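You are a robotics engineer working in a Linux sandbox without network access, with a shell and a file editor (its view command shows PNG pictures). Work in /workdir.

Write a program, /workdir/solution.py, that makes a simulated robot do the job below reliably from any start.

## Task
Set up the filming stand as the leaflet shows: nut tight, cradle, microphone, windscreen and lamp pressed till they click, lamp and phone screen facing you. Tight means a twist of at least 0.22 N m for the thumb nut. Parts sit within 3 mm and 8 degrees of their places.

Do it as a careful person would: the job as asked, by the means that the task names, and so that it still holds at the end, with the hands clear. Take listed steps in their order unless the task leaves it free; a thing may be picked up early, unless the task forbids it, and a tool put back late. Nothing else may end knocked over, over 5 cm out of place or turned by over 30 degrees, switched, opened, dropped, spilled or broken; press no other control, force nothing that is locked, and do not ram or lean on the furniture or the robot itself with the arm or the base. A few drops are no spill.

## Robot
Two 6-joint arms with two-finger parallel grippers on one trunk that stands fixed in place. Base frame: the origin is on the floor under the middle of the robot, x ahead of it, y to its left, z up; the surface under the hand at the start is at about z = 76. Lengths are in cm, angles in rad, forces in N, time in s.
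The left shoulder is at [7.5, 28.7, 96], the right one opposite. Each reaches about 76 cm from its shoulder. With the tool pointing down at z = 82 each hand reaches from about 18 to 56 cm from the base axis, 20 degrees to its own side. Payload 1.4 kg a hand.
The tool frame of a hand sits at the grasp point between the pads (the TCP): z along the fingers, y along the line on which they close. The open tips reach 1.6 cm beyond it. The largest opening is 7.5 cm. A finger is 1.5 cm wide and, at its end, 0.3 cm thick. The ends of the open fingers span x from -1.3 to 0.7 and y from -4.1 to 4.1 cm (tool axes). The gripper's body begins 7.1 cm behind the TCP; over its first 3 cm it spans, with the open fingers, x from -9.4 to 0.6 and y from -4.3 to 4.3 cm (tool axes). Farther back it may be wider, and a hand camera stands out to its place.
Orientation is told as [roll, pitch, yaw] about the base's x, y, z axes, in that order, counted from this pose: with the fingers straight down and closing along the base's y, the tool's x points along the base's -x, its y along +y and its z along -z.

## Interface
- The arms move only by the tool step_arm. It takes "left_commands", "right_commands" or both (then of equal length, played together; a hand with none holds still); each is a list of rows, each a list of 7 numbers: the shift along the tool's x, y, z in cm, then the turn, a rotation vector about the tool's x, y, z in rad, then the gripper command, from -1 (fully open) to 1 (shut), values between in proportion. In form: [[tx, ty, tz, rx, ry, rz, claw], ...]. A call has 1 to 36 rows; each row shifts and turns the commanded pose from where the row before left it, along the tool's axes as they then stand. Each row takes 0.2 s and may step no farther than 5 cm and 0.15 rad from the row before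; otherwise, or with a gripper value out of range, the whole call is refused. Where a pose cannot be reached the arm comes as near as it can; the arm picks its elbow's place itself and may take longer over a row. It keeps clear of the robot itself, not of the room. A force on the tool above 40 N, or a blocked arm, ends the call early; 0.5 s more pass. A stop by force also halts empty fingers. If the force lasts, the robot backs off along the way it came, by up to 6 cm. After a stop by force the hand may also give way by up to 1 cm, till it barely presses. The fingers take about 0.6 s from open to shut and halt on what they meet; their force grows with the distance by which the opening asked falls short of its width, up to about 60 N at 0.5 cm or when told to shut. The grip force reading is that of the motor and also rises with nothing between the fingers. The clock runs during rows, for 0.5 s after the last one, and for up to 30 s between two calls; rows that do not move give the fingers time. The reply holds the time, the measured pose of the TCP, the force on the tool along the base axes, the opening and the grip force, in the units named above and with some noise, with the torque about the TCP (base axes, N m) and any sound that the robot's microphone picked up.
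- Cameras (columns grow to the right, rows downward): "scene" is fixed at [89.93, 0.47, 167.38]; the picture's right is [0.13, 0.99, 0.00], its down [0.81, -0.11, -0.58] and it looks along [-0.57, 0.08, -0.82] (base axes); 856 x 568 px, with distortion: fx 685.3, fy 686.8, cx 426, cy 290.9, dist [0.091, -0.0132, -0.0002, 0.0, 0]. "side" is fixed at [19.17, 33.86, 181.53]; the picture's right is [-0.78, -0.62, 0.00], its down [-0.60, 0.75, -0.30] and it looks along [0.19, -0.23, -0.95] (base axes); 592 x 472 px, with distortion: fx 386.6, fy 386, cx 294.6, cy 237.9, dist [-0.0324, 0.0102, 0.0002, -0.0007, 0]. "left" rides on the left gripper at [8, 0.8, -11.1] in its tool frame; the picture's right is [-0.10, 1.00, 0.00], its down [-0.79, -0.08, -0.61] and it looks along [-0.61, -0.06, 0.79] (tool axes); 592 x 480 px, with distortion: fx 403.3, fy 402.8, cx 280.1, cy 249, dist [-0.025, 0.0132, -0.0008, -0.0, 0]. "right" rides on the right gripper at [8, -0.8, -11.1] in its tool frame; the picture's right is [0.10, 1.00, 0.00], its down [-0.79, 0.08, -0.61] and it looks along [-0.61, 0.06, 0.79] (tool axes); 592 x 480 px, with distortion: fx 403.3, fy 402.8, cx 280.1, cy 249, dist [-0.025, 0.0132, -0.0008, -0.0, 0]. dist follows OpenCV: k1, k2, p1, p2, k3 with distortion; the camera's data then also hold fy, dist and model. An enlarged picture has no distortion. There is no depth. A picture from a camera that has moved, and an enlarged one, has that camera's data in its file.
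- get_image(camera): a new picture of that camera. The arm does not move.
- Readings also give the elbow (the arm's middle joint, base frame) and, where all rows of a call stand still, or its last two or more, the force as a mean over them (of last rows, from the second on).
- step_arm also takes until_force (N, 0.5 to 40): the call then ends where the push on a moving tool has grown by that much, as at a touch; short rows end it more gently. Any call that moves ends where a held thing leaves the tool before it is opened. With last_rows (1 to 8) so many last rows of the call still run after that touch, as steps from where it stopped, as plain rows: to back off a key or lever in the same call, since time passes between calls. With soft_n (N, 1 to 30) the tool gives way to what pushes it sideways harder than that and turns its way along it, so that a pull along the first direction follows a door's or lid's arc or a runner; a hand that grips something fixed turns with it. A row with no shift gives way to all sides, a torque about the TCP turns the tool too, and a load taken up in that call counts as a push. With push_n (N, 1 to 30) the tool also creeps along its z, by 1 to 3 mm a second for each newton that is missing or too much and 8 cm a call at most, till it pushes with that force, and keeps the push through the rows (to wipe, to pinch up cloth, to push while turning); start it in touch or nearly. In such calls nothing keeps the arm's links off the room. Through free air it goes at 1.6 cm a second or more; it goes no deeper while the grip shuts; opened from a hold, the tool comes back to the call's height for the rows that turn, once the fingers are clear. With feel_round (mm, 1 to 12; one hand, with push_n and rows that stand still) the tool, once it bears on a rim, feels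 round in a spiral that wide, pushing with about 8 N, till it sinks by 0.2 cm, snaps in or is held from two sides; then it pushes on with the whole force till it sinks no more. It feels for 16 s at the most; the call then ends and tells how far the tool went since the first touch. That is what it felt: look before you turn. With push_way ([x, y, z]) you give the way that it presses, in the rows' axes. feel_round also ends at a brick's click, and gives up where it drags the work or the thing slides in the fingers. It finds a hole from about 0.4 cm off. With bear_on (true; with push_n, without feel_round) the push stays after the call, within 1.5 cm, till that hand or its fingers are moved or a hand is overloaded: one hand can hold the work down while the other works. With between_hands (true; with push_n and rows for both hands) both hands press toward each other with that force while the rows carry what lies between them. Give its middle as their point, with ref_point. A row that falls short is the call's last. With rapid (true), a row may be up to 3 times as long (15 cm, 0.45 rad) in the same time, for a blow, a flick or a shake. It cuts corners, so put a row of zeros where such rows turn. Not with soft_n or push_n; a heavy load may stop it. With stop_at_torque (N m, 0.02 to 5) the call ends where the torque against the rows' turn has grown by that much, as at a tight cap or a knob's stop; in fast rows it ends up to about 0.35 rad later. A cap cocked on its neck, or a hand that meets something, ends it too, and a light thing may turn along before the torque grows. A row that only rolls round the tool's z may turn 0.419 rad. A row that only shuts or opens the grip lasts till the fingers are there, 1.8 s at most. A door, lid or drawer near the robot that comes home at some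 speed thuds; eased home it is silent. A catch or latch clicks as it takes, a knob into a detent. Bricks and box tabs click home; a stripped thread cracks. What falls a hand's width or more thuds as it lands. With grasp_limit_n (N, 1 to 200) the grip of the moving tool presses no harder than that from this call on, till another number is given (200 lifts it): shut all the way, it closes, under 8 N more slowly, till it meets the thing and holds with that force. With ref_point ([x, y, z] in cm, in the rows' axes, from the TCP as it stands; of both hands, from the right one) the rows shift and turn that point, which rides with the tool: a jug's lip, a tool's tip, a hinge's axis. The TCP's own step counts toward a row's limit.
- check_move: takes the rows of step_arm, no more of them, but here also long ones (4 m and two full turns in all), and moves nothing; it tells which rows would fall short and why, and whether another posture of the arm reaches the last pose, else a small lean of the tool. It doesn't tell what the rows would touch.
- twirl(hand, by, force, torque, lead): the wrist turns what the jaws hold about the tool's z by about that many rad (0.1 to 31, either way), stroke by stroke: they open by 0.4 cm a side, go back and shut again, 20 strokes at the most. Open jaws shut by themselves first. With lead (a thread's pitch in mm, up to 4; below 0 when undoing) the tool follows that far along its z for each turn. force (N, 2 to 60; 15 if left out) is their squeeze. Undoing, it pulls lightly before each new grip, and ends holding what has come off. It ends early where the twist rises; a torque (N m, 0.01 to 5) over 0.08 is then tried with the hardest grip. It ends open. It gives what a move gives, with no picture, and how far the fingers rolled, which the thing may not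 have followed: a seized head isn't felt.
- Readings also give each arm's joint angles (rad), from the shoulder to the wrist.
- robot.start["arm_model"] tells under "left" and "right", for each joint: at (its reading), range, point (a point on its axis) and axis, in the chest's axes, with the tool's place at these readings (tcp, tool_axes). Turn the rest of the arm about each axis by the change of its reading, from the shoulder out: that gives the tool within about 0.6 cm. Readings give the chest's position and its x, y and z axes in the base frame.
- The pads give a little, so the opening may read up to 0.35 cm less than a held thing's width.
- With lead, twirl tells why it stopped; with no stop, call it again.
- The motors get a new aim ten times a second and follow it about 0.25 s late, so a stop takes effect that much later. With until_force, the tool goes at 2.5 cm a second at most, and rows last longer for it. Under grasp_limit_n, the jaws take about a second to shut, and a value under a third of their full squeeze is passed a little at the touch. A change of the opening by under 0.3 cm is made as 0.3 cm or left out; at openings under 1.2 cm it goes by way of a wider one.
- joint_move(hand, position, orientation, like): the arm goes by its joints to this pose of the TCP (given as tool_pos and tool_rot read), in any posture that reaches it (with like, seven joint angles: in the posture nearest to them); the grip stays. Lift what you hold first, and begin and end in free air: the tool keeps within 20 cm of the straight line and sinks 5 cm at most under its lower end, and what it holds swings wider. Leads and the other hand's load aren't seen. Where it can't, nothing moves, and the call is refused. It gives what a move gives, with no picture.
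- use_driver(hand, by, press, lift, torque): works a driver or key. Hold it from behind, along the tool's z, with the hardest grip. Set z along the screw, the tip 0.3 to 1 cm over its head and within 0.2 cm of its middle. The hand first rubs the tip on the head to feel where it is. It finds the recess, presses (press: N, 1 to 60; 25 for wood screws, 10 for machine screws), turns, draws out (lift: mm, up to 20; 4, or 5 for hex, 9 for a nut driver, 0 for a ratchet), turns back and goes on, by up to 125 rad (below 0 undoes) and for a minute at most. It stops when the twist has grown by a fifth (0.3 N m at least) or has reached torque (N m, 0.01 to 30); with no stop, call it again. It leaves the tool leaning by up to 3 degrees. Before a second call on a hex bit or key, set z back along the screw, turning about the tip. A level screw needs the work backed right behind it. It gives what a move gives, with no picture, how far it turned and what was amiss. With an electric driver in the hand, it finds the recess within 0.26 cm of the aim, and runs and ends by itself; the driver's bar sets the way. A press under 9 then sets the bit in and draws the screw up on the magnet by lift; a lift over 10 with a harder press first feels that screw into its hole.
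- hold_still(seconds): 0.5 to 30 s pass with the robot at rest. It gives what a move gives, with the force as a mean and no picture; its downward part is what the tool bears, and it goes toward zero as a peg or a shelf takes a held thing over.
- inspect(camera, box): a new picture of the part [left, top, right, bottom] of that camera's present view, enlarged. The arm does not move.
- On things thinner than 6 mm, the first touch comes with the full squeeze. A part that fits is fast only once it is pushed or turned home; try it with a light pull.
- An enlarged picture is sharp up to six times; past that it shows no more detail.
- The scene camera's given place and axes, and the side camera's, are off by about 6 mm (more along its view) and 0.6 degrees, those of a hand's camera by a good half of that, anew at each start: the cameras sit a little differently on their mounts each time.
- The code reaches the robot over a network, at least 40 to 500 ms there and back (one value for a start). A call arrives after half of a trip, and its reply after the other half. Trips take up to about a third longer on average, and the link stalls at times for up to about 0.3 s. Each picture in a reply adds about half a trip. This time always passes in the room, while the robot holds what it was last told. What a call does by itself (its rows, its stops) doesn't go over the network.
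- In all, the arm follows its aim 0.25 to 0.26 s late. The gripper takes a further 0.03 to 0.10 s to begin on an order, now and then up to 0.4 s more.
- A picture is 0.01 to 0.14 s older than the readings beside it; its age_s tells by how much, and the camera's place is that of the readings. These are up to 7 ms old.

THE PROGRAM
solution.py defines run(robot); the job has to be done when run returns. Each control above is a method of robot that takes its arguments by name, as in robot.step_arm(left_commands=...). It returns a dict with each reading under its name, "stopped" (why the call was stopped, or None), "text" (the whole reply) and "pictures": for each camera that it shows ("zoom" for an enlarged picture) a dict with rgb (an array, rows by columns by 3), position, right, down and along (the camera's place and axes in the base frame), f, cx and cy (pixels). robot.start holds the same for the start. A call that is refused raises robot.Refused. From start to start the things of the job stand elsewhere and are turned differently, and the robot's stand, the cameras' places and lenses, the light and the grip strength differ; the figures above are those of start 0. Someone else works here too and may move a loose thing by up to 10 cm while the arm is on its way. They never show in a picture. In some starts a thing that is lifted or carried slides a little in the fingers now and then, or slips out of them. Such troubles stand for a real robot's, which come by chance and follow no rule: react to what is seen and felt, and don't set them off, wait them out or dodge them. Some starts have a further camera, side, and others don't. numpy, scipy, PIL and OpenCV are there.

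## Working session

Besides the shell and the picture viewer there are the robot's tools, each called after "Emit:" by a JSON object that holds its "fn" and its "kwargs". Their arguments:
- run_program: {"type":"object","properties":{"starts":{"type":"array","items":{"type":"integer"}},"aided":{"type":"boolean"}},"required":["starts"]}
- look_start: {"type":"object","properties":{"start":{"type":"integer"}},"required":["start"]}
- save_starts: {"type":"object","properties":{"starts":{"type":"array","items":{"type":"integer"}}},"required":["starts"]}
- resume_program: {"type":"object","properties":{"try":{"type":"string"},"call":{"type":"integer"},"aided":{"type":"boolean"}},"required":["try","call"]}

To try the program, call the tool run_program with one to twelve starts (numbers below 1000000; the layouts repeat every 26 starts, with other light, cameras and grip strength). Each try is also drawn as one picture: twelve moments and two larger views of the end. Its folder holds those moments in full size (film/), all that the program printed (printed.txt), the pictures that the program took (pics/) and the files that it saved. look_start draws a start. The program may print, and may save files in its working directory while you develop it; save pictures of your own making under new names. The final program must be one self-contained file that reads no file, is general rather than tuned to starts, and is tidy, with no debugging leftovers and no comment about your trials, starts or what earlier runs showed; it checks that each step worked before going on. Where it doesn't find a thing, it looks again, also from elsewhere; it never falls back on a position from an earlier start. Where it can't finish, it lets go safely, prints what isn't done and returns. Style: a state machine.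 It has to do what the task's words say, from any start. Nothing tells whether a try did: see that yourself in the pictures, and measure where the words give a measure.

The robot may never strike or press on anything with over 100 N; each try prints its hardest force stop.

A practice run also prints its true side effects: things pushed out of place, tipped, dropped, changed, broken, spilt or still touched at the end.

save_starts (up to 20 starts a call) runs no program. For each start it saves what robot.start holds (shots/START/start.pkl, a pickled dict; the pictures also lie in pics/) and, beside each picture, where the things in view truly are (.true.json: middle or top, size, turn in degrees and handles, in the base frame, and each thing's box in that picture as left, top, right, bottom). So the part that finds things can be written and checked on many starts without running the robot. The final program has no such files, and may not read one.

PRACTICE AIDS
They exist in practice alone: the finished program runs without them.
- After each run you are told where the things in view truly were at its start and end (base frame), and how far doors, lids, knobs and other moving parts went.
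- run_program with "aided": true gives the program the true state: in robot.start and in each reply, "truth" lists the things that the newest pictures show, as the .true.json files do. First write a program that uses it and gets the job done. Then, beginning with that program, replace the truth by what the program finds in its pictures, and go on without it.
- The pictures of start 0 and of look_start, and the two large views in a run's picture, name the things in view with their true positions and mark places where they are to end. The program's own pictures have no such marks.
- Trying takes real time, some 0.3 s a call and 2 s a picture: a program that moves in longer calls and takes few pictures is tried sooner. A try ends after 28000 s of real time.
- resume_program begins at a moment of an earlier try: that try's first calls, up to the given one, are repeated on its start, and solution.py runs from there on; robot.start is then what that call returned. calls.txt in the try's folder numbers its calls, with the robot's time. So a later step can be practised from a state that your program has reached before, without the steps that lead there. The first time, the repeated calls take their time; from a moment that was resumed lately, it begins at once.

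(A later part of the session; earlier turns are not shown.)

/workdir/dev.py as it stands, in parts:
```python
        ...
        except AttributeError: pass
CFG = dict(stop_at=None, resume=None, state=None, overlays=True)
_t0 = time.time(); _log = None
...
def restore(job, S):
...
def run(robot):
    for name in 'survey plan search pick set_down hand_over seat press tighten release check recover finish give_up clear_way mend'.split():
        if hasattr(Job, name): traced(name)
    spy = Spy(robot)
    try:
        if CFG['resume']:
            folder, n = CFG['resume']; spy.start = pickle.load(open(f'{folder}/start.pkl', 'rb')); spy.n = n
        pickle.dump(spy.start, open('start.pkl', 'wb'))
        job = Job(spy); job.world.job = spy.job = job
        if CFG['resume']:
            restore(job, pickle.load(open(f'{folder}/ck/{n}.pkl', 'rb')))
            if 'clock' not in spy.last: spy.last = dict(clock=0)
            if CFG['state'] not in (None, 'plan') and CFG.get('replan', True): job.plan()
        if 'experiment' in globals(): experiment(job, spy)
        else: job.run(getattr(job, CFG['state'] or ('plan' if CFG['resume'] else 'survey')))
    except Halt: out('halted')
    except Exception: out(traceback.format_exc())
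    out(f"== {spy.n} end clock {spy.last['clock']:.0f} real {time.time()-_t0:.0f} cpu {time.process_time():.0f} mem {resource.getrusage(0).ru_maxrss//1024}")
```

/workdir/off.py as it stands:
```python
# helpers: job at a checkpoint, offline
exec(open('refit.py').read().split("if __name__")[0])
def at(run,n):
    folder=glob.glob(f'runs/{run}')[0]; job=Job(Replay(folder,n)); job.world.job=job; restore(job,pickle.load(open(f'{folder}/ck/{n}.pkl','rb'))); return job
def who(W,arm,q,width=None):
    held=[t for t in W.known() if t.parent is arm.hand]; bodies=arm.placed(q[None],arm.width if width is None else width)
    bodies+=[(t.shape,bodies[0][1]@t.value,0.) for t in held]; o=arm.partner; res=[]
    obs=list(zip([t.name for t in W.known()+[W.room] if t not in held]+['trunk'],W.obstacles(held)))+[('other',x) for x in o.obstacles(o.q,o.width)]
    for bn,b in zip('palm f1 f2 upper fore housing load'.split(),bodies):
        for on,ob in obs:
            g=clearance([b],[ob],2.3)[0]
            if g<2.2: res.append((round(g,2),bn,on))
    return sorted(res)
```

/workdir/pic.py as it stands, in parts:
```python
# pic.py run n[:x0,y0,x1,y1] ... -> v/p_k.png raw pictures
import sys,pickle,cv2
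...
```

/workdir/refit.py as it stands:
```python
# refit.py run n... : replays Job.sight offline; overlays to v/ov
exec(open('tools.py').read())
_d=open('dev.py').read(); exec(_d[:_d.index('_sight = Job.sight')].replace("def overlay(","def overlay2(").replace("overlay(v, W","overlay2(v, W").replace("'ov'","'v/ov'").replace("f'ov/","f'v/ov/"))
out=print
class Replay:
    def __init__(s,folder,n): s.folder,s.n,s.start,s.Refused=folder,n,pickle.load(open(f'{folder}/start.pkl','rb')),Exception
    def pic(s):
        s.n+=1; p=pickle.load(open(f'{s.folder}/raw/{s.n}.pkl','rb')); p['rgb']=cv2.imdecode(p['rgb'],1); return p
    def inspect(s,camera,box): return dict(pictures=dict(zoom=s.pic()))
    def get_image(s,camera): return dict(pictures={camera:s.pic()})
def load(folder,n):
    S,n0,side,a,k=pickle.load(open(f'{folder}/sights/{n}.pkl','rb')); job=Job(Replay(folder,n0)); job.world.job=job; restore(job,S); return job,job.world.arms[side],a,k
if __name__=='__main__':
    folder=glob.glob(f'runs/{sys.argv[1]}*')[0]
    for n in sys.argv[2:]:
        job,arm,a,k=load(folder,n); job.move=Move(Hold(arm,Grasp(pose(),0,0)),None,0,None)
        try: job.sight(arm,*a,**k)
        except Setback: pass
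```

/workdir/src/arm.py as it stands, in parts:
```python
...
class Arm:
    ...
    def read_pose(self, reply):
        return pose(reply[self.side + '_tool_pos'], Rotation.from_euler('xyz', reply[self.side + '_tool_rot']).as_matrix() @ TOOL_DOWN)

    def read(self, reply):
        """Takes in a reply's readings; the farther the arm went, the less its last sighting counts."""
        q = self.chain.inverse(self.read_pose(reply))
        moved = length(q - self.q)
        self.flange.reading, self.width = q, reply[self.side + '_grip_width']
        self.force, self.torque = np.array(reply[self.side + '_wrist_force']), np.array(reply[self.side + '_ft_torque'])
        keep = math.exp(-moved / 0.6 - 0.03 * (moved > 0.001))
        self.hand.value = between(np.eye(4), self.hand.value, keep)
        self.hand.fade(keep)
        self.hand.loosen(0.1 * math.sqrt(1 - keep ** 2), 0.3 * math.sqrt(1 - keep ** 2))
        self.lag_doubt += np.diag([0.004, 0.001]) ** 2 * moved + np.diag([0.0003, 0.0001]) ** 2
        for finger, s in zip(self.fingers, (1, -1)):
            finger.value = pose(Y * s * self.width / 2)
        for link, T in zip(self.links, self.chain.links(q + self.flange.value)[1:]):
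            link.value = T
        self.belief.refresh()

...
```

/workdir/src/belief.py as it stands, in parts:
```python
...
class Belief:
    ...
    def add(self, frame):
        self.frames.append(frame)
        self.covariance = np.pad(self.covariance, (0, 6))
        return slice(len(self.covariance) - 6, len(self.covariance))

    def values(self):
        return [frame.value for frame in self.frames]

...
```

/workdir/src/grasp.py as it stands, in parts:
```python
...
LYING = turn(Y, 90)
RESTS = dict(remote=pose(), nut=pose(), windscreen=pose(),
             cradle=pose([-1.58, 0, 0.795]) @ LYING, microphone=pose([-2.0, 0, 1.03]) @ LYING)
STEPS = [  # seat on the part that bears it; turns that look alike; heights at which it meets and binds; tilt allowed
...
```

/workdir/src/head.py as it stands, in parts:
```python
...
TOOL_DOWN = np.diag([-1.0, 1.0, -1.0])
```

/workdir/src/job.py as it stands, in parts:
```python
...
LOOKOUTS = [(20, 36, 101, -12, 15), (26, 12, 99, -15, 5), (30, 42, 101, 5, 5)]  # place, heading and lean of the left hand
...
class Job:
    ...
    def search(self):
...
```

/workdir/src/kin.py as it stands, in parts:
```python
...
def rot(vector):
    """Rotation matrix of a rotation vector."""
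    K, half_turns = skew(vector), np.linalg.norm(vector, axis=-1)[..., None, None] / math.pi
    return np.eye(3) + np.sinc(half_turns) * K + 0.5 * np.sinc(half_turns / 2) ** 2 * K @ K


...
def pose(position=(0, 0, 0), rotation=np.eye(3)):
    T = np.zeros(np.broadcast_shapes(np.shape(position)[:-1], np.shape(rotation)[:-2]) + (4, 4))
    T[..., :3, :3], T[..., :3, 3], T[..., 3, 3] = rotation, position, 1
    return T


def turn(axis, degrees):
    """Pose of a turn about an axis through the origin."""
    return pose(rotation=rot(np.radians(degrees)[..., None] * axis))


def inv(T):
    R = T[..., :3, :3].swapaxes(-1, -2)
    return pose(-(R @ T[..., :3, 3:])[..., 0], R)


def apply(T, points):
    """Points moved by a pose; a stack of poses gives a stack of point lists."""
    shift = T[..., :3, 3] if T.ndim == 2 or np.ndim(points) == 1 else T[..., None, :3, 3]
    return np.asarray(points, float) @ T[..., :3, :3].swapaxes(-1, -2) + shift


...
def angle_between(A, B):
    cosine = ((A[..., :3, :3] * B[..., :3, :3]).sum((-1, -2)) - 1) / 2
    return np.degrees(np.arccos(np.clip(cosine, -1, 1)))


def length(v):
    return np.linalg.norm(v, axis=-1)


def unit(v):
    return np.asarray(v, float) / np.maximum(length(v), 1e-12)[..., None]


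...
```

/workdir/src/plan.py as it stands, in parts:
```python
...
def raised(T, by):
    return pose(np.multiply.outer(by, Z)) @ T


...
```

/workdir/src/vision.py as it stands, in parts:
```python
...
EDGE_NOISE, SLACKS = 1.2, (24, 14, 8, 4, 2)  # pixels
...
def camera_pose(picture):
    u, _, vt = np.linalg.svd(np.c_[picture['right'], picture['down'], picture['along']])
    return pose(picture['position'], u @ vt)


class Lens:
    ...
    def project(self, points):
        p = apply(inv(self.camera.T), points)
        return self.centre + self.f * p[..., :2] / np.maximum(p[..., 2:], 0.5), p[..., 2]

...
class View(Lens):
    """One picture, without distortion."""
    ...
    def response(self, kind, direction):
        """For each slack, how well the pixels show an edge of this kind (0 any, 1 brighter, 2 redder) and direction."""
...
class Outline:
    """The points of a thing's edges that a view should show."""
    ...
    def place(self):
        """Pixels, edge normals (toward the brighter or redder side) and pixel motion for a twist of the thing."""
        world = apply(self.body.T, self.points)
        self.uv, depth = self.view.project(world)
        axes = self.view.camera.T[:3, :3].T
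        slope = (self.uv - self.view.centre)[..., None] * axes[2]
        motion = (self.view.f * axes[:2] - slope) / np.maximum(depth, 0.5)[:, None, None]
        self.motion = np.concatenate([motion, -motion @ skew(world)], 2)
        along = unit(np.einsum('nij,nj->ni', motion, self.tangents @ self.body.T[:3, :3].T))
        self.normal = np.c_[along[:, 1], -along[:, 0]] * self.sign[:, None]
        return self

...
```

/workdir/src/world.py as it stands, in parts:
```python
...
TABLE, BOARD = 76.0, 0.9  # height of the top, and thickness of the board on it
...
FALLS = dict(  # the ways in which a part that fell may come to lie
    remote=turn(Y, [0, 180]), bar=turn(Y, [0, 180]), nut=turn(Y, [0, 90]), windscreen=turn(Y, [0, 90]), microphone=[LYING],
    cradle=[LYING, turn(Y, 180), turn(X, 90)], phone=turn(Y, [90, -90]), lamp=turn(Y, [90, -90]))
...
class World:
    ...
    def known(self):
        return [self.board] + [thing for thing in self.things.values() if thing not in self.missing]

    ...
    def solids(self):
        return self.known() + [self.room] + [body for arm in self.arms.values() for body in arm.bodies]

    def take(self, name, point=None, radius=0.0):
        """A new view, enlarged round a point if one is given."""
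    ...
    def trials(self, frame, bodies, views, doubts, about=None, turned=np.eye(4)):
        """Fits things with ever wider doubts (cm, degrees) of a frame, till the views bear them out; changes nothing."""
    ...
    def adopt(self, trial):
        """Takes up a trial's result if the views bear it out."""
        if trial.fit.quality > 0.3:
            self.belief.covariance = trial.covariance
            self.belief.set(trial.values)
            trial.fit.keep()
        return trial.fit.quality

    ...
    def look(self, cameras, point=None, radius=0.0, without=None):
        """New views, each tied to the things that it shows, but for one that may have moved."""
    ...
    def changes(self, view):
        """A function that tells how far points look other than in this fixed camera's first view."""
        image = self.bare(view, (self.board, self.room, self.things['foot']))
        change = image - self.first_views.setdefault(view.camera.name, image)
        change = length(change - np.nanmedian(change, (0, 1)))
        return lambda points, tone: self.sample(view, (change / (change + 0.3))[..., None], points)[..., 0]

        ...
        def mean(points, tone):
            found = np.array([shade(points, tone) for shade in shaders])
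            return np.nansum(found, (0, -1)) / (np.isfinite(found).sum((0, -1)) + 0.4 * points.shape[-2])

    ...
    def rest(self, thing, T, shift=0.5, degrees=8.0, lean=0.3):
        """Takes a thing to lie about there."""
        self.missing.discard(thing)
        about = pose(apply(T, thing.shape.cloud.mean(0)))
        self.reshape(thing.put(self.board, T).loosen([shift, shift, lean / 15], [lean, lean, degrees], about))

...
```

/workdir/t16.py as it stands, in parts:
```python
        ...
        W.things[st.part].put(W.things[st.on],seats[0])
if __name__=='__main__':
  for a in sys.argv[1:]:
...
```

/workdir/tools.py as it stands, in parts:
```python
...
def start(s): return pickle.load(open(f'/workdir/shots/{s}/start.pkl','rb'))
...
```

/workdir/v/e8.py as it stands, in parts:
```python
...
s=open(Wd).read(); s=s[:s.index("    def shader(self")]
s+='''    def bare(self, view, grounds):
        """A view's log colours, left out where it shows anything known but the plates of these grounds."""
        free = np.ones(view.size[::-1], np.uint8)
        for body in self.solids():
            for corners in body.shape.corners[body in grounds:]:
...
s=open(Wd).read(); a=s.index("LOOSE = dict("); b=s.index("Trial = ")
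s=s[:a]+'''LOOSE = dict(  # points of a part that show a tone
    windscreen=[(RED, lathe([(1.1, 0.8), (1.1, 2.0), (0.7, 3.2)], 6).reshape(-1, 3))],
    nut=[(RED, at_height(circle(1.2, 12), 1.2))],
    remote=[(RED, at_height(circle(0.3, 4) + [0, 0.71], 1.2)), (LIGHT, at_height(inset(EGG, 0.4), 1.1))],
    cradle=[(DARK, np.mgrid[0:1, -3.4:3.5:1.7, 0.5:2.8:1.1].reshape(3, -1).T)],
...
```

View /workdir/v/m.png

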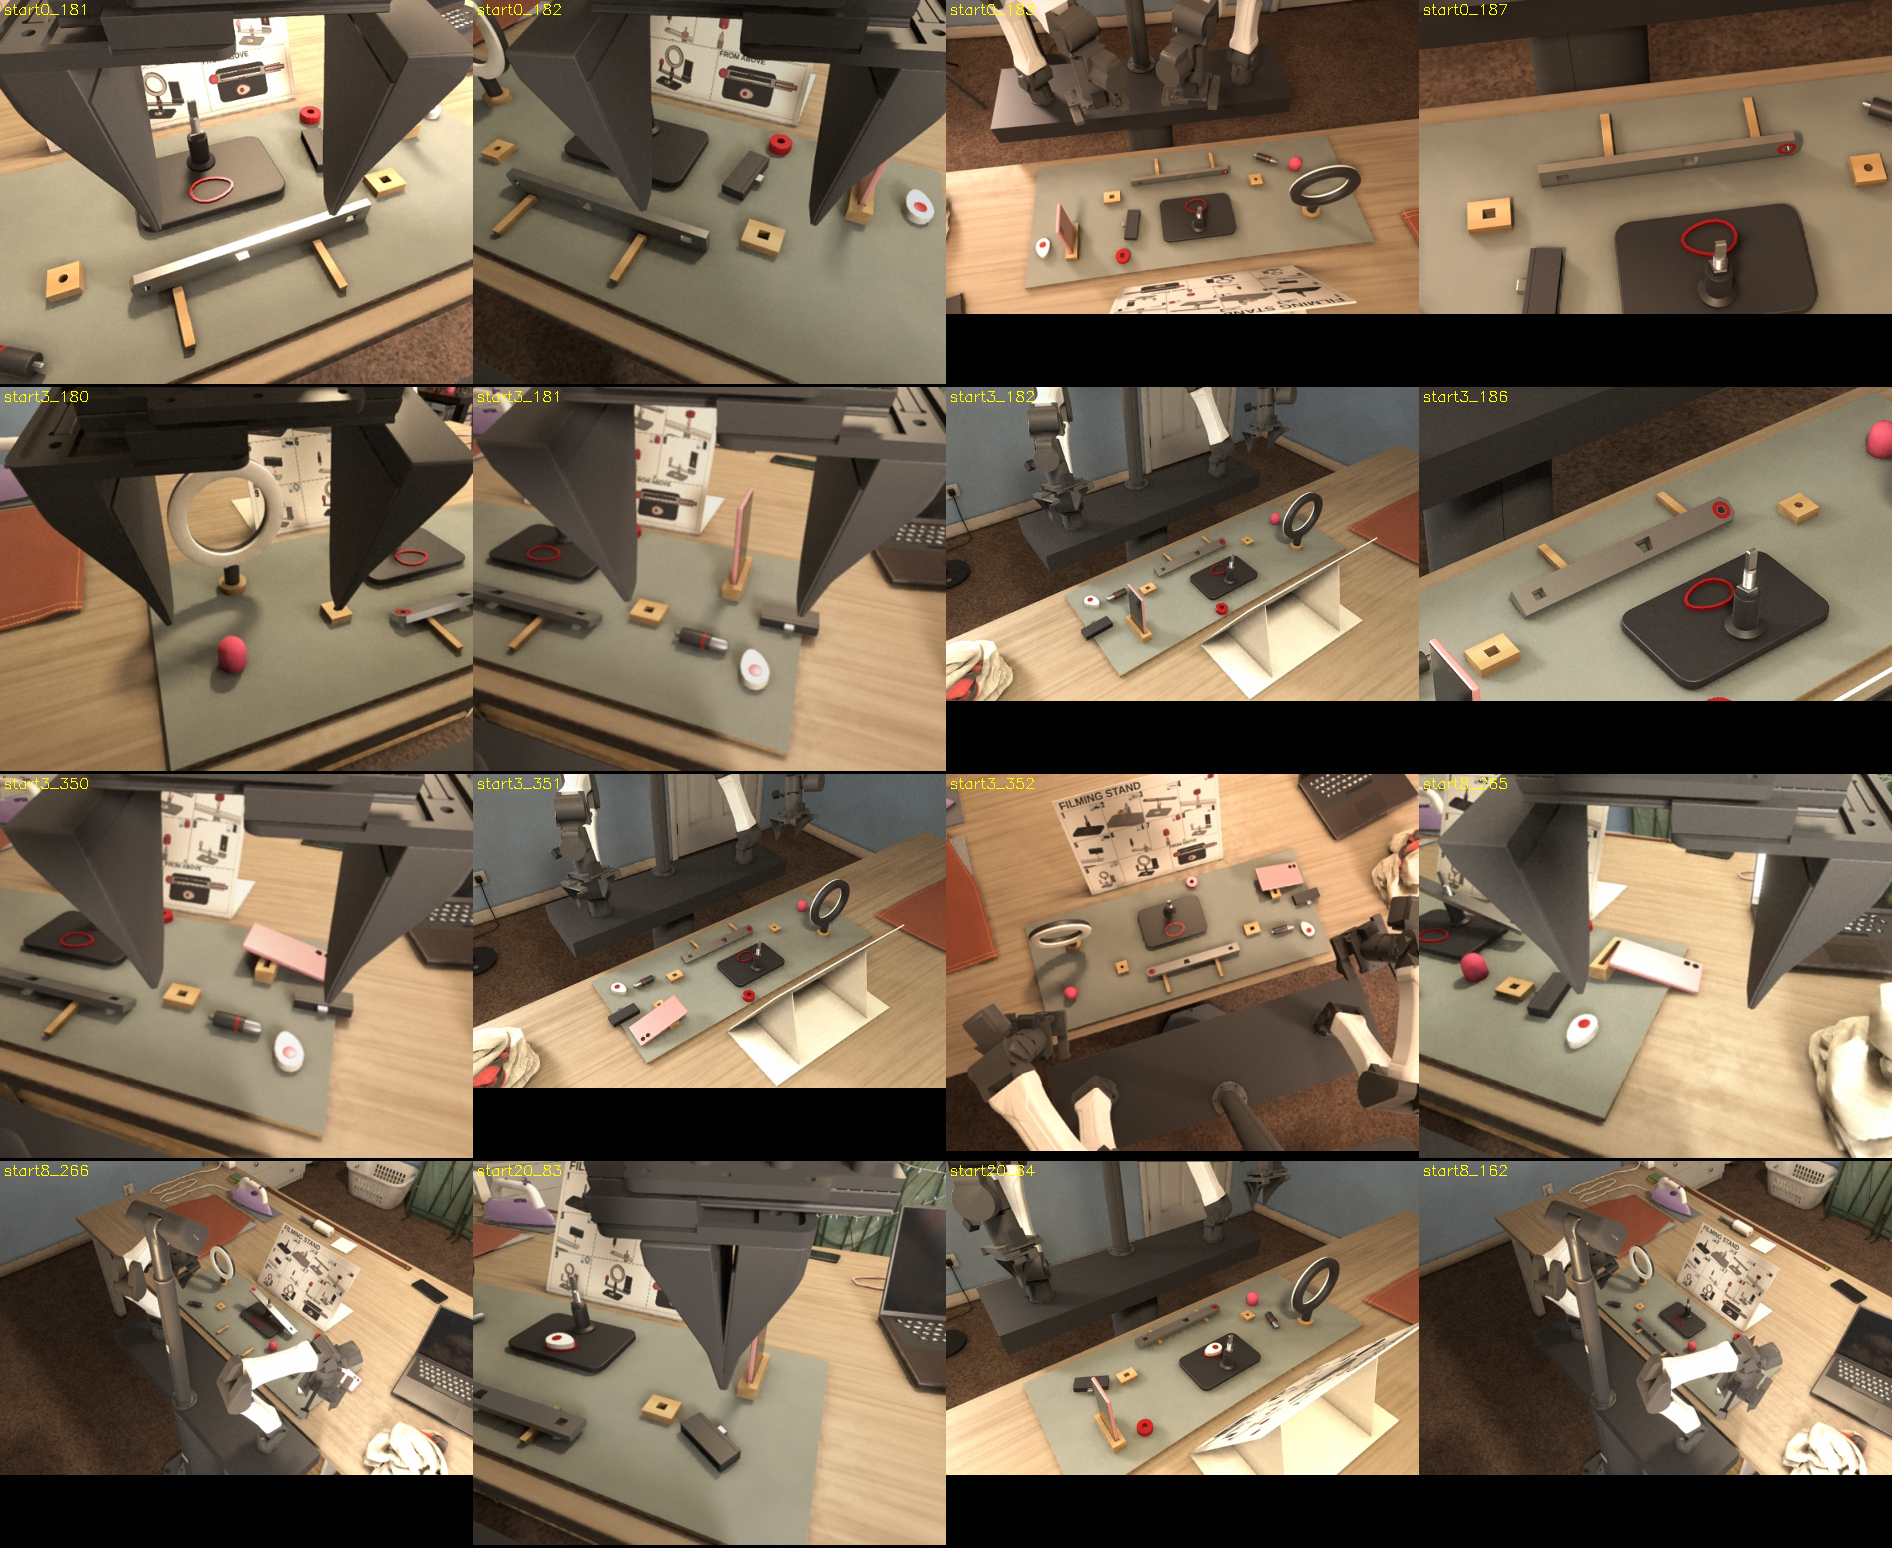

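```bash
cd /workdir && cat tools.py | head -30; cat src/kin.py | sed -n 1,75p; cat par.sh; ls runs/031_start15 runs/031_start9
```

```text
import pickle,json,glob,os,sys,time
ORDER='head kin shape parts hand grasp belief vision arm world plan job'.split()
for _f in ORDER:
    if os.path.exists(f'/workdir/src/{_f}.py'): exec(compile(open(f'/workdir/src/{_f}.py').read(),f'src/{_f}.py','exec'))
np.set_printoptions(precision=2,suppress=True,linewidth=170)
def overlay(view,bodies,others=(),scale=1,flip=False,gamma=0.7):
    im=cv2.resize((255*(np.clip(view.rgb,0,255)/255)**gamma).astype(np.uint8)[:,:,::-1],None,fx=scale,fy=scale,interpolation=cv2.INTER_CUBIC).copy()
    for b in bodies:
        o=Outline(view,b,others or bodies,4.0)
        if len(o)<2: continue
        o.place().candidates(4); g,t=o.misfit(1.8)
        for p,tt in zip(o.uv,t):
            u,v=np.round((p+.5)*scale-.5).astype(int); im[v:v+2,u:u+2]=(0,255,0) if tt>.35 else (255,0,255)
    return cv2.rotate(im,cv2.ROTATE_180) if flip else im
def sheet(ims,path,cols=3,labels=None):
    h=max(i.shape[0] for i in ims);w=max(i.shape[1] for i in ims)
    M=np.zeros(((len(ims)+cols-1)//cols*h,min(cols,len(ims))*w,3),np.uint8)
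    for k,i in enumerate(ims):
        i=i.copy()
        if labels: cv2.putText(i,str(labels[k]),(3,14),cv2.FONT_HERSHEY_SIMPLEX,0.45,(0,255,255),1)
        M[k//cols*h:k//cols*h+i.shape[0],k%cols*w:k%cols*w+i.shape[1]]=i
    cv2.imwrite(path,M)
def truth(s):
    T={}
    for f in glob.glob(f'/workdir/shots/{s}/pics/*.true.json'):
        for t in json.load(open(f))['things']: T[t['name'].split()[-1]]=t
    return T
def start(s): return pickle.load(open(f'/workdir/shots/{s}/start.pkl','rb'))
def Tread(r,h): return pose(r[h+'_tool_pos'],Rotation.from_euler('xyz',r[h+'_tool_rot']).as_matrix()@TOOL_DOWN)
def true_poses(s):


# ---------------------------------------------------------------- geometry (all of it takes stacks as well)

def skew(v):
    K = np.zeros(np.shape(v) + (3,))
    K[..., [2, 0, 1], [1, 2, 0]] = v
    return K - K.swapaxes(-1, -2)


def rot(vector):
    """Rotation matrix of a rotation vector."""
    K, half_turns = skew(vector), np.linalg.norm(vector, axis=-1)[..., None, None] / math.pi
    return np.eye(3) + np.sinc(half_turns) * K + 0.5 * np.sinc(half_turns / 2) ** 2 * K @ K


def rotvec(matrix):
    return Rotation.from_matrix(matrix).as_rotvec()


def pose(position=(0, 0, 0), rotation=np.eye(3)):
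    T = np.zeros(np.broadcast_shapes(np.shape(position)[:-1], np.shape(rotation)[:-2]) + (4, 4))
    T[..., :3, :3], T[..., :3, 3], T[..., 3, 3] = rotation, position, 1
    return T


def turn(axis, degrees):
    """Pose of a turn about an axis through the origin."""
    return pose(rotation=rot(np.radians(degrees)[..., None] * axis))


def inv(T):
    R = T[..., :3, :3].swapaxes(-1, -2)
    return pose(-(R @ T[..., :3, 3:])[..., 0], R)


def apply(T, points):
    """Points moved by a pose; a stack of poses gives a stack of point lists."""
    shift = T[..., :3, 3] if T.ndim == 2 or np.ndim(points) == 1 else T[..., None, :3, 3]
    return np.asarray(points, float) @ T[..., :3, :3].swapaxes(-1, -2) + shift


def screw(twist):
    """Pose reached along a twist (shift at the origin, rotation vector)."""
    K, angle = skew(twist[..., 3:]), np.linalg.norm(twist[..., 3:], axis=-1)[..., None, None] + 1e-4
    V = np.eye(3) + (1 - np.cos(angle)) / angle ** 2 * K + (angle - np.sin(angle)) / angle ** 3 * K @ K
    return pose((V @ twist[..., :3, None])[..., 0], rot(twist[..., 3:]))


def adjoint(T):
    """Takes twists from a pose's own axes to those that it is given in."""
    A = np.zeros((6, 6))
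    A[:3, :3] = A[3:, 3:] = T[:3, :3]
    A[:3, 3:] = skew(T[:3, 3]) @ T[:3, :3]
    return A


def between(A, B, shares):
    """Poses on the straight way from A to B."""
    shares = np.asarray(shares, float)[..., None]
    spin = rotvec(B[:3, :3] @ A[:3, :3].T)
    return pose(A[:3, 3] + shares * (B[:3, 3] - A[:3, 3]), rot(shares * spin) @ A[:3, :3])


def angle_between(A, B):
    cosine = ((A[..., :3, :3] * B[..., :3, :3]).sum((-1, -2)) - 1) / 2
    return np.degrees(np.arccos(np.clip(cosine, -1, 1)))


def length(v):
    return np.linalg.norm(v, axis=-1)


def unit(v):
    return np.asarray(v, float) / np.maximum(length(v), 1e-12)[..., None]
#!/bin/bash
export OMP_NUM_THREADS=1 OPENBLAS_NUM_THREADS=1
(timeout 560 python3 "$@" $(seq 0 12) > v/o1.txt 2>&1 &  timeout 560 python3 "$@" $(seq 13 25) > v/o2.txt 2>&1; wait); cat v/o1.txt v/o2.txt
runs/031_start15:
calls.txt
ck
film
film.png
lags.pkl
log.txt
ov
pics
printed.txt
raw
sights
solution.py
start.pkl

runs/031_start9:
calls.txt
ck
film
film.png
lags.pkl
log.txt
ov
pics
printed.txt
raw
sights
solution.py
start.pkl
```

```bash
cd /workdir && cp -r src src_bak9 && cat > bench.py <<'E'
# bench.py [case numbers] : the finder on recorded searches
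exec(open('off.py').read())
CFG['overlays']=False; out=lambda *a: None
CASES=[l.split() for l in open('cases.txt') if l.strip() and l[0]!='#']
class Album:
    """serves the recorded pictures of a search's first lookout; enlargements are recorded ones where they fit, else crops"""
    def __init__(s,folder,n):
        s.folder,s.n,s.start,s.Refused=folder,n,pickle.load(open(f'{folder}/start.pkl','rb')),Exception
        ns=sorted(int(f[:-4]) for f in os.listdir(f'{folder}/raw')); ns=[k for k in ns if k>n]; ns=[k for i,k in enumerate(ns) if k==ns[0]+i]
        P=[pickle.load(open(f'{folder}/raw/{k}.pkl','rb')) for k in ns]
        for p in P: p['rgb']=cv2.imdecode(p['rgb'],1)
        full=[p for p in P if 'dist' in p]; s.zooms=[p for p in P if 'dist' not in p]; s.full={}
        for p in full:
            h=p['rgb'].shape[0]; name='scene' if h==568 else 'side' if h==472 else 'right' if 'left' in s.full else 'left'
            s.full.setdefault(name,p)
    def get_image(s,camera): return dict(pictures={camera:s.full[camera]})
    def inspect(s,camera,box):
        p=s.full[camera]; x0,y0,x1,y1=box
        for z in s.zooms:
            if length(np.subtract(z['position'],p['position']))<0.1:
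                k=z['f']/p['f']; h,w=z['rgb'].shape[:2]; a,b=p['cx']-z['cx']/k,p['cy']-z['cy']/k; m=0.2*(y1-y0)
                if a<x0+m and b<y0+m and a+w/k>x1-m and b+h/k>y1-m: return dict(pictures=dict(zoom=z))
        v=View(p,None); K=lambda fy: np.array([[v.f,0,v.centre[0]],[0,fy,v.centre[1]],[0,0,1]])
        im=cv2.undistort(p['rgb'],K(p['fy']),np.array(p['dist'],float),None,K(v.f)); k=p['rgb'].shape[1]/(x1-x0)
        im=cv2.warpAffine(im,np.array([[k,0,-k*x0+(k-1)/2],[0,k,-k*y0+(k-1)/2]]),p['rgb'].shape[1::-1],flags=cv2.INTER_CUBIC)
        return dict(pictures=dict(zoom=dict(rgb=im,f=v.f*k,cx=(p['cx']-x0)*k,cy=(p['cy']-y0)*k)))
def stand(job,album):
    W=job.world; W.robot=album
    for h,a in W.arms.items():
        mount=inv(a.read_pose(album.start))@camera_pose(album.start['pictures'][h]); T=camera_pose(album.full[h])@inv(mount)
        a.read({h+'_tool_pos':T[:3,3],h+'_tool_rot':Rotation.from_matrix(T[:3,:3]@TOOL_DOWN).as_euler('xyz'),h+'_grip_width':a.width if '034' not in album.folder and album.folder<'runs/034' else 7.5,h+'_wrist_force':[0,0,0],h+'_ft_torque':[0,0,0]})
def case(k):
    run,n,*rest=CASES[k]; n=int(n); folder=f'runs/{run}'; cks=sorted(int(f[:-4]) for f in os.listdir(f'{folder}/ck'))
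    job=at(run,cks[1]); W=job.world; stand(job,Album(folder,0))
    if hasattr(W,'changes'):
        for name in W.fixed: W.changes(W.take(name))
    states=[l.split() for l in open(f'{folder}/log.txt') if l.startswith('== ')]
    part=[s[2] for s in states if int(s[1])==n and s[3]=='search'][0]
    picks=[int(s[1]) for s in states if int(s[1])<n and s[2]==part and s[3]=='pick']; picked=[]
    if picks: restore(job,pickle.load(open(f'{folder}/ck/{picks[-1]}.pkl','rb'))); picked=[W.things[part].T]
    restore(job,pickle.load(open(f'{folder}/ck/{n}.pkl','rb'))); stand(job,Album(folder,n)); job.picked_at=picked
    return job,W.things[part],np.array(rest[:6],float)
if __name__=='__main__':
    cv2.setNumThreads(1)
    for k in map(int,sys.argv[1:]):
        if k>=len(CASES): continue
        job,thing,want=case(k); W=job.world; t=time.process_time(); last=thing.T
        job.park=lambda *a: None
        for a in W.arms.values(): a.grip=lambda *a: None
        L=LOOKOUTS[:]; del LOOKOUTS[1:]; res=[]; f=W.find; W.find=lambda *a: res.append(f(*a))
        try: job.search()
        except Setback: pass
        LOOKOUTS[:]=L; s,T=res[0][thing][0]; m=apply(T,thing.shape.middle)
        up=T[2,:3] if thing.name not in ('microphone','nut','windscreen') else np.r_[want[3:5],T[2,2]]
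        ok=length(m-want[:3])<1.2 and length(up-want[3:])<0.35 and thing not in W.missing
        print(k,*CASES[k][:2],thing.name[:5],'ok ' if ok else 'BAD',f'{s:.2f}',m.round(1),T[2,:3].round(1),'z',T[:3,2].round(1),f'from {apply(last,thing.shape.middle).round()} {angle_between(last,T):.0f}deg {time.process_time()-t:.0f}s',flush=True)
E
cat > cases.txt <<'E'
031_start12 106 52.4 -17.5 77.4 0 0 1
031_start15 294 33.3 -27.3 77.4 -1 0 0
031_start15 340 49.6 -14.5 77.3 -1 0 0
031_start17 824 62.6 26.6 77.6 -1 0 0
031_start17 957 65.1 44.7 77.6 -1 0.1 -0.1
031_start21 298 40.6 -25.5 77.3 -1 0 0
031_start9 873 52.2 6.5 95.3 0 0 1
033_start18 46 35.5 -21.2 77.8 0 0 1
033_start18 159 36.3 -16.1 77.7 0 0 1
033_start20 79 30 -1 78.4 0 0 1
033_start23 312 31.4 -7.5 77.3 -1 0 0
033_start29 288 42.9 -40.8 77.4 -1 0 0
033_start35 603 52.6 6.7 95.4 0 0 1
034_start0 19 33.5 38.3 78.8 0 0 1
034_start0 69 44.2 27.7 77.8 -1 0 0
034_start0 122 34.8 7.4 78.4 -1 0 0
034_start0 285 50.4 -22.3 84 0 0 1
034_start10 68 48.4 26.2 77.8 -1 0 0
034_start10 265 39 0.4 77.6 0.1 -0.1 1
034_start10 373 60.4 -32.1 83.7 0 0 1
034_start18 72 35.7 23.7 77.8 -1 0 0
034_start18 146 25.1 -0.8 78.3 0 0 1
034_start3 69 47.1 18.9 78.1 -1 0 0
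034_start3 95 53.3 14.1 78.1 -1 0 0
034_start3 175 33.7 -2 78 -0.5 0 0.9
034_start3 344 49.5 -34 79.3 1 0 -0.2
034_start7 25 40.6 33.9 78.8 0 0 1
034_start7 135 36.7 3.3 78.3 0 0 1
034_start7 211 55.4 -27.3 84.2 0 0 1
034_start8 12 29.3 37.1 78.6 0 0 1
034_start8 99 43 36.9 77.6 -1 0 0
034_start8 155 30.9 13.3 77.6 0 0 1
034_start8 258 49.5 -24 78 1 0 -0.2
031_start9 933 0 0 0 0 0 0
E
cat > pb.sh <<'E'
#!/bin/bash
export OMP_NUM_THREADS=1 OPENBLAS_NUM_THREADS=1
N=$(grep -c . cases.txt); L=${@:-$(seq 0 $((N-1)))}; A=$(echo $L | tr ' ' '\n' | sed -n '1~2p'); B=$(echo $L | tr ' ' '\n' | sed -n '2~2p')
(python3 ${S:-bench.py} $A > v/o1.txt 2>&1 & python3 ${S:-bench.py} $B > v/o2.txt 2>&1; wait); cat v/o1.txt v/o2.txt | sort -s -n -k1,1
E
chmod +x pb.sh; time ./pb.sh
```

```text
0 031_start12 106 nut ok  0.81 [ 52.4 -17.5  77.4] [-0.  0.  1.] z [ 0. -0.  1.] from [ 44. -20.  77.] 0deg 6s
1 031_start15 294 cradl ok  0.65 [ 33.3 -27.3  77.4] [-1.  0.  0.] z [-0.4  0.9  0. ] from [ 33. -27.  80.] 1deg 10s
2 031_start15 340 cradl ok  0.75 [ 49.5 -14.5  77.3] [-1.  0.  0.] z [-0.  1.  0.] from [50. -6. 88.] 63deg 10s
3 031_start17 824 lamp ok  0.71 [62.6 26.6 77.6] [-1.  0.  0.] z [-1.  -0.1  0. ] from [55. 40. 87.] 174deg 10s
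4 031_start17 957 lamp ok  0.64 [65.4 44.5 77.5] [-1.   0.1 -0. ] z [ 0.4  0.9 -0. ] from [55. 40. 87.] 112deg 12s
5 031_start21 298 cradl ok  0.80 [ 40.6 -25.5  77.3] [-1. -0. -0.] z [-1.   0.1 -0. ] from [ 43. -16.  77.] 1deg 8s
6 031_start9 873 lamp ok  0.67 [52.2  6.5 95.3] [-0. -0.  1.] z [0. 0. 1.] from [ 54.   7. 117.] 23deg 9s
7 033_start18 46 remot ok  0.87 [ 35.5 -21.2  77.8] [-0.  0.  1.] z [ 0. -0.  1.] from [ 36. -19.  88.] 4deg 7s
8 033_start18 159 nut ok  0.81 [ 36.3 -16.1  77.7] [-0.  0.  1.] z [ 0. -0.  1.] from [ 31. -13.  78.] 1deg 4s
9 033_start20 79 bar ok  0.77 [30.4 -1.4 78. ] [-0. -0.  1.] z [0. 0. 1.] from [31. -1. 81.] 2deg 7s
10 033_start23 312 cradl ok  0.62 [31.4 -7.5 77.3] [-1. -0. -0.] z [ 1. -0. -0.] from [32. -7. 83.] 8deg 11s
11 033_start29 288 cradl ok  0.56 [ 42.9 -40.8  77.4] [-1. -0. -0.] z [ 1.   0.1 -0. ] from [ 41. -37.  87.] 1deg 11s
12 033_start35 603 lamp ok  0.67 [52.6  6.7 95.4] [-0. -0.  1.] z [0. 0. 1.] from [ 55.   6. 110.] 14deg 9s
13 034_start0 19 winds ok  0.86 [33.5 38.3 78.8] [-0.  0.  1.] z [ 0. -0.  1.] from [34. 38. 83.] 0deg 4s
14 034_start0 69 micro ok  0.72 [44.2 27.7 77.8] [-1. -0. -0.] z [-0.4  0.9 -0. ] from [44. 27. 82.] 1deg 7s
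15 034_start0 122 bar BAD 0.69 [34.8  7.4 77.9] [-0.1 -0.  -1. ] z [ 0.1 -0.  -1. ] from [39.  6. 87.] 178deg 7s
16 034_start0 285 phone ok  0.54 [ 50.4 -22.3  84. ] [-0.  0.  1.] z [0. 0. 1.] from [ 51. -17.  90.] 36deg 8s
17 034_start10 68 micro ok  0.61 [48.4 26.2 77.8] [-1. -0. -0.] z [-0. -1. -0.] from [43. 20. 78.] 86deg 22s
18 034_start10 265 bar ok  0.80 [39.   0.4 77.6] [ 0.1 -0.1  1. ] z [-0.1  0.   1. ] from [39.  2. 94.] 49deg 8s
19 034_start10 373 phone ok  0.52 [ 60.4 -32.1  83.7] [-0.  0.  1.] z [0. 0. 1.] from [55. -8. 96.] 53deg 8s
20 034_start18 72 micro ok  0.69 [35.7 23.8 77.8] [-1. -0. -0.] z [ 0.5 -0.8 -0. ] from [32. 24. 87.] 17deg 7s
21 034_start18 146 bar ok  0.72 [25.1 -0.8 78.3] [-0.  0.  1.] z [ 0. -0.  1.] from [29.  0. 86.] 1deg 6s
22 034_start3 69 micro ok  0.69 [47.1 18.9 78.1] [-1.  0. -0.] z [-0.  1. -0.] from [49. 14. 90.] 80deg 8s
23 034_start3 95 micro ok  0.55 [53.3 14.1 78.1] [-1. -0. -0.] z [ 0.8  0.5 -0. ] from [47. 19. 78.] 58deg 10s
24 034_start3 175 bar ok  0.81 [33.7 -2.  78. ] [-0.5  0.   0.9] z [0.5 0.  0.9] from [38. -4. 87.] 28deg 10s
25 034_start3 344 phone BAD 0.21 [ 51.5 -38.9  77.6] [ 1.  -0.   0.3] z [-0.   1.   0.3] from [ 50. -25.  93.] 163deg 9s
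26 034_start7 25 winds ok  0.56 [40.6 33.9 78.8] [-0. -0.  1.] z [ 0. -0.  1.] from [41. 34. 88.] 1deg 8s
27 034_start7 135 bar ok  0.74 [36.7  3.3 78.3] [ 0. -0.  1.] z [-0.  0.  1.] from [40.  2. 85.] 4deg 8s
28 034_start7 211 phone ok  0.54 [ 55.4 -27.3  84.2] [-0.  0.  1.] z [0. 0. 1.] from [ 56. -27.  91.] 3deg 15s
29 034_start8 12 winds ok  0.55 [29.3 37.1 78.6] [ 0. -0.  1.] z [-0.  0.  1.] from [27. 45. 79.] 2deg 6s
30 034_start8 99 micro ok  0.58 [43.  36.9 77.6] [-1. -0. -0.] z [-0.1 -1.  -0. ] from [44. 37. 82.] 1deg 11s
31 034_start8 155 bar BAD 0.59 [31.  13.2 78.2] [-0.5  0.  -0.9] z [ 0.5 -0.  -0.9] from [35. 12. 85.] 153deg 22s
32 034_start8 258 phone BAD 0.26 [48.7 11.9 78.5] [0.9 0.3 0.2] z [-0.   1.   0.2] from [ 49. -18.  92.] 164deg 17s
33 031_start9 933 lamp BAD 0.14 [41.7 12.5 79.4] [-1.  -0.1  0. ] z [ 1.  -0.1  0. ] from [ 40.  -5. 106.] 104deg 32s
real	3m15.578s
user	5m56.523s
sys	0m2.030s
```

```bash
cd /workdir && cat > t25.py <<'E'
exec(open('bench.py').read().split("if __name__")[0])
import copy
FALLS['bar']=turn(Y,[0,90])
FALLS['phone']=[LYING]; FALLS['lamp']=[LYING]
def unexplained(W,view):
    free=np.ones(view.size[::-1],np.uint8); grounds=(W.board,W.room,W.things['foot'])
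    for body in W.solids():
        for corners in body.shape.corners[body in grounds:]:
            uv,depth=view.project(apply(body.T,corners))
            if depth.min()>1: cv2.fillConvexPoly(free,cv2.convexHull(np.clip(uv,-9000,9000).astype(np.int32)),0)
    for body in grounds[::2]:
        u,v=Outline(view,body,(),2.0).place().uv.round().astype(int).T; free[v,u]=0
    return cv2.erode(free,np.ones((5,5),np.uint8))
def maps_of(view,free):
    v=copy.copy(view); v.maps={}; v.slopes=[(a,s*free) for a,s in view.slopes]; M={}
    for slack in SLACKS:
        m=np.array([v.response(0,d)[slack] for d in range(8)])/255
        hidden=1-cv2.resize(np.float32(free),m.shape[:0:-1],interpolation=cv2.INTER_AREA)
        M[slack]=np.maximum(m-P['clutter']*m.min(0),P['neutral']*hidden)
    return M
P=dict(clutter=0.5,neutral=0.15,N=12000)
def samples(shape):
    total=np.r_[0,np.cumsum(length(shape.ends[:,1]-shape.ends[:,0]))]
    ways=unit(np.random.default_rng(0).normal(size=(20,3))); f=shape.normals@ways.T>0; share=(np.diff(total)@(f[:,0]!=f[:,1])).mean()/total[-1]
    marks=(np.arange(int(48/share))+.5)/int(48/share)*total[-1]; k=np.searchsorted(total,marks)-1; t=unit(shape.ends[k,1]-shape.ends[k,0])
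    return shape.ends[k,0]+t*(marks-total[k])[:,None],t,shape.normals[k]
def contour_scores(view,M,S,poses,slack):
    points,tangents,normals=S; eyes=apply(inv(poses),view.camera.position)
    front=[eyes@normals[:,k].T>(normals[:,k]*points).sum(1) for k in (0,1)]
    n,e=np.nonzero(front[0]!=front[1]); R=poses[n,:3,:3]
    world=np.einsum('nij,nj->ni',R,points[e])+poses[n,:3,3]; uv,_=view.project(world); along=view.project(world+0.1*np.einsum('nij,nj->ni',R,tangents[e]))[0]-uv
    d=np.round(np.arctan2(-along[:,0],along[:,1])*8/math.pi).astype(int)%8; m=M[slack]; u,v=((uv+.5)/(slack//2)).astype(int).T
    inside=(u>=0)&(v>=0)&(u<m.shape[2])&(v<m.shape[1])
    return np.bincount(n,np.where(inside,m[d,v*inside,u*inside],P['neutral']),len(poses))/(np.bincount(n,minlength=len(poses))+2)
def floor(W):
    H=np.full((240,160),-BOARD,np.float32); cell=lambda p: np.clip((p[...,:2]+[30,60])*2,0,[159,239]).astype(np.int32)
    for c in sorted((apply(inv(W.board.T)@t.T,c) for t in W.known() for c in t.shape.corners),key=lambda c:c[:,2].max()):
        if c[:,2].max()<2.5: cv2.fillConvexPoly(H,cv2.convexHull(cell(c)),float(c[:,2].max()))
    def over(p):
        p=apply(inv(W.board.T),p); u,v=np.moveaxis(cell(p),-1,0); return p[...,2]-H[v,u]
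    return over
def tumbles(W,thing,views,near):
    rng,N,shape=np.random.default_rng(0),P['N'],thing.shape; S=samples(shape); over=floor(W); Ms=[maps_of(v,unexplained(W,v)) for v in views]
    way=np.linspace(*apply(np.array(near),shape.middle),12); tree=cKDTree(way[:,:2]); cloud=shape.cloud[::len(shape.cloud)//80|1]
    middles=rng.choice(way,N)+rng.normal(size=(N,3))*rng.choice([3,6,12],(N,1))
    turns=rot(rng.normal(size=(N,3))*[.3,.3,0]*rng.integers(2,size=(N,1)))@(turn(Z,rng.uniform(0,360,N))@rng.choice(FALLS[thing.name],N))[:,:3,:3]
    reach=np.maximum(np.hypot(np.roll(shape.half,1),np.roll(shape.half,2)),2.5)
    for slack in (24,14,14,8,8,4):
        poses=pose(middles,turns)@pose(-shape.middle); poses=raised(poses,-over(apply(poses,cloud)).min(1)); middles=apply(poses,shape.middle)
        scores=np.mean([contour_scores(v,M,S,poses,slack) for v,M in zip(views,Ms)],0)*np.exp(-(tree.query(middles[:,:2])[0]/40)**2)
        kept=[]; sc=scores.copy()
        while len(kept)<3*slack and sc.max()>0:
            kept.append(sc.argmax()); sc[(length(middles-middles[kept[-1]])<2)&(angle_between(poses,poses[kept[-1]])<25)]=0
        best=poses[kept]; k=np.repeat(kept,3000//len(kept)); size=rng.uniform(0,slack/10,(len(k),1))*(np.r_[0,np.diff(k)==0])[:,None]
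        middles,turns=middles[k]+size*rng.normal(size=(len(k),3)),turns[k]@rot(size/reach*rng.normal(size=(len(k),3)))
    return list(zip(scores[kept],best))
if __name__=='__main__':
  cv2.setNumThreads(1)
  for k in map(int,sys.argv[1:]):
    job,thing,want=case(k); W=job.world; W.missing.add(thing)
    W.adopt(W.trials(W.board, W.known(), [W.take('scene')], [(0, 0), ([2, 2, 0], [0, 0, 3])])); views=W.look(W.lenses); t=time.process_time()
    R=tumbles(W,thing,views,[thing.T,(job.picked_at+[thing.T])[0]]); t=time.process_time()-t
    d=np.array([length(apply(T,thing.shape.middle)-want[:3]) for _,T in R]); far=[s for (s,_),x in zip(R,d) if x>5]
    print(k,thing.name[:5],f'{t:.0f}s','rank',np.argmax(d<1.5) if (d<1.5).any() else 'NONE',f'far {max(far,default=0):.2f}',*[f'| {s:.2f} {apply(T,thing.shape.middle).round(1)} {T[2,:3].round(1)}' for s,T in R[:2]],flush=True)
E
time S=t25.py ./pb.sh
```

```text
0 nut 3s rank 0 far 0.00 | 0.66 [ 52.5 -17.6  77.4] [ 0. -0. -1.] | 0.66 [ 52.4 -17.8  77.4] [-0. -0.  1.]
1 cradl 2s rank 0 far 0.00 | 0.50 [ 33.3 -27.2  77.6] [ 1.  -0.1  0. ] | 0.50 [ 33.2 -27.3  77.6] [-1. -0.  0.]
2 cradl 2s rank NONE far 0.41 | 0.41 [43.7  1.2 78.9] [-0.7 -0.   0.7] | 0.40 [43.8  0.2 78.8] [ 0.7  0.  -0.7]
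3 lamp 2s rank 3 far 0.00 | 0.48 [61.5 28.3 77.7] [-1. -0.  0.] | 0.46 [59.1 26.7 77.8] [-1.  0. -0.]
4 lamp 2s rank 0 far 0.00 | 0.45 [65.3 44.4 77.7] [-1.  0.  0.] | 0.43 [65.  46.9 77.6] [-1.  -0.  -0.1]
5 cradl 2s rank 0 far 0.00 | 0.51 [ 39.4 -25.4  77.3] [-1. -0. -0.] | 0.50 [ 40.4 -25.4  77.3] [-1.  0.  0.]
6 lamp 2s rank NONE far 0.25 | 0.25 [45.  10.3 81.9] [-0.9  0.4 -0.2] | 0.25 [45.2  9.2 83.2] [-0.7  0.6  0.4]
7 remot 2s rank 0 far 0.00 | 0.54 [ 35.6 -21.2  78.3] [-0.3 -0.1  0.9] | 0.54 [ 35.9 -21.   78. ] [ 0.2 -0.  -1. ]
8 nut 2s rank 0 far 0.00 | 0.62 [ 36.2 -16.2  77.8] [ 0.1 -0.   1. ] | 0.61 [ 36.2 -16.2  77.7] [-0.  0. -1.]
9 bar 2s rank 0 far 0.00 | 0.54 [30.5 -1.8 78.4] [-0.3 -0.   1. ] | 0.53 [30.6 -1.7 78.1] [0. 0. 1.]
10 cradl 2s rank NONE far 0.51 | 0.51 [39.3 -4.5 78.6] [-0.6 -0.1  0.8] | 0.51 [39.3 -3.5 78.9] [0.7 0.2 0.7]
11 cradl 2s rank 0 far 0.00 | 0.49 [ 42.7 -40.8  77.7] [ 1.  -0.1 -0. ] | 0.48 [ 42.7 -40.8  77.8] [-1.   0.1  0.1]
12 lamp 2s rank NONE far 0.28 | 0.28 [44.1  9.9 82.4] [-0.9  0.4 -0.3] | 0.27 [47.8  9.7 80.5] [-1.   0.1  0.2]
13 winds 2s rank 0 far 0.00 | 0.53 [33.5 38.2 78.8] [ 0. -0.  1.] | 0.53 [33.4 38.3 78.9] [-0.   0.1  1. ]
14 micro 2s rank 0 far 0.00 | 0.45 [44.2 27.6 77.8] [-0.7  0.7  0.1] | 0.45 [44.1 27.7 77.8] [-0.9 -0.4 -0. ]
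15 bar 2s rank 0 far 0.00 | 0.62 [35.2  7.3 78.2] [0.7 0.  0.7] | 0.61 [35.1  7.4 78.3] [-0.8 -0.  -0.6]
16 phone 2s rank NONE far 0.31 | 0.31 [35.7  0.2 81. ] [ 0.2 -1.   0.1] | 0.31 [35.3 -0.  81.8] [-0.3 -0.9 -0.2]
17 micro 2s rank NONE far 0.45 | 0.45 [33.6 22.4 76.9] [ 0.5  0.8 -0. ] | 0.45 [33.4 22.7 77.3] [-0.8  0.5 -0.3]
18 bar 2s rank 0 far 0.00 | 0.59 [38.8  0.5 77.8] [ 0.4 -0.   0.9] | 0.59 [38.6  0.9 78. ] [ 0.  0. -1.]
19 phone 2s rank NONE far 0.42 | 0.42 [50.   0.1 80.4] [ 0.2  1.  -0. ] | 0.42 [50.   1.4 80.3] [-0.2 -1.   0. ]
20 micro 2s rank 0 far 0.00 | 0.39 [35.4 23.9 77.8] [ 0.9 -0.4 -0.1] | 0.39 [35.4 23.8 77.9] [-0.1  1.  -0.1]
21 bar 2s rank 0 far 0.00 | 0.50 [25.  -0.9 78.7] [0.1 0.  1. ] | 0.49 [25.1 -1.  78.6] [ 0.1 -0.  -1. ]
22 micro 2s rank 0 far 0.00 | 0.54 [47.4 18.6 78.1] [-1.   0.1 -0. ] | 0.54 [47.4 18.8 78.1] [ 0.4 -0.9 -0.1]
23 micro 2s rank 4 far 0.00 | 0.39 [51.6 13.7 78.3] [-0.3  0.9  0.2] | 0.39 [51.4 14.  78.3] [-0.8 -0.6  0.2]
24 bar 2s rank NONE far 0.00 | 0.51 [36.7 -2.3 78.4] [-0.7 -0.  -0.7] | 0.51 [36.9 -2.8 78.3] [0.7 0.  0.7]
25 phone 2s rank 8 far 0.34 | 0.47 [ 51.5 -34.2  79. ] [-1.  -0.  -0.3] | 0.47 [ 51.5 -33.9  79. ] [-1.   0.1  0.3]
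26 winds 3s rank 0 far 0.00 | 0.60 [40.5 34.  78.8] [0. 0. 1.] | 0.60 [40.7 33.9 78.8] [-0.  0.  1.]
27 bar 2s rank 0 far 0.00 | 0.58 [36.9  3.2 78.5] [-0.1 -0.   1. ] | 0.58 [36.8  2.8 78.6] [-0.2 -0.  -1. ]
28 phone 2s rank 2 far 0.00 | 0.35 [ 54.7 -26.   83.9] [ 0.2 -0.  -1. ] | 0.35 [ 54.9 -25.8  84.2] [-0.2 -0.1  1. ]
29 winds 3s rank 0 far 0.00 | 0.40 [29.6 36.9 79. ] [-0.1  0.1  1. ] | 0.40 [29.4 36.8 79.1] [-0.2  0.1  1. ]
30 micro 2s rank 0 far 0.00 | 0.47 [42.3 37.5 77.7] [ 0.  -1.   0.1] | 0.46 [42.1 37.5 77.8] [-0.7  0.7  0.2]
31 bar 2s rank 0 far 0.52 | 0.52 [31.1 13.2 78.3] [ 0.1 -0.   1. ] | 0.52 [22.  22.3 77.4] [ 1.  -0.  -0.2]
32 phone 2s rank 0 far 0.32 | 0.40 [ 49.4 -25.4  77.8] [-1.  -0.  -0.3] | 0.40 [ 49.4 -25.4  77.7] [-1.   0.1  0.2]
33 lamp 2s rank NONE far 0.31 | 0.31 [43.9 12.4 78.8] [-1.   0.1 -0. ] | 0.31 [42.8 11.4 79.7] [-1.  -0.1  0. ]
real	1m17.629s
user	2m24.967s
sys	0m7.699s
```

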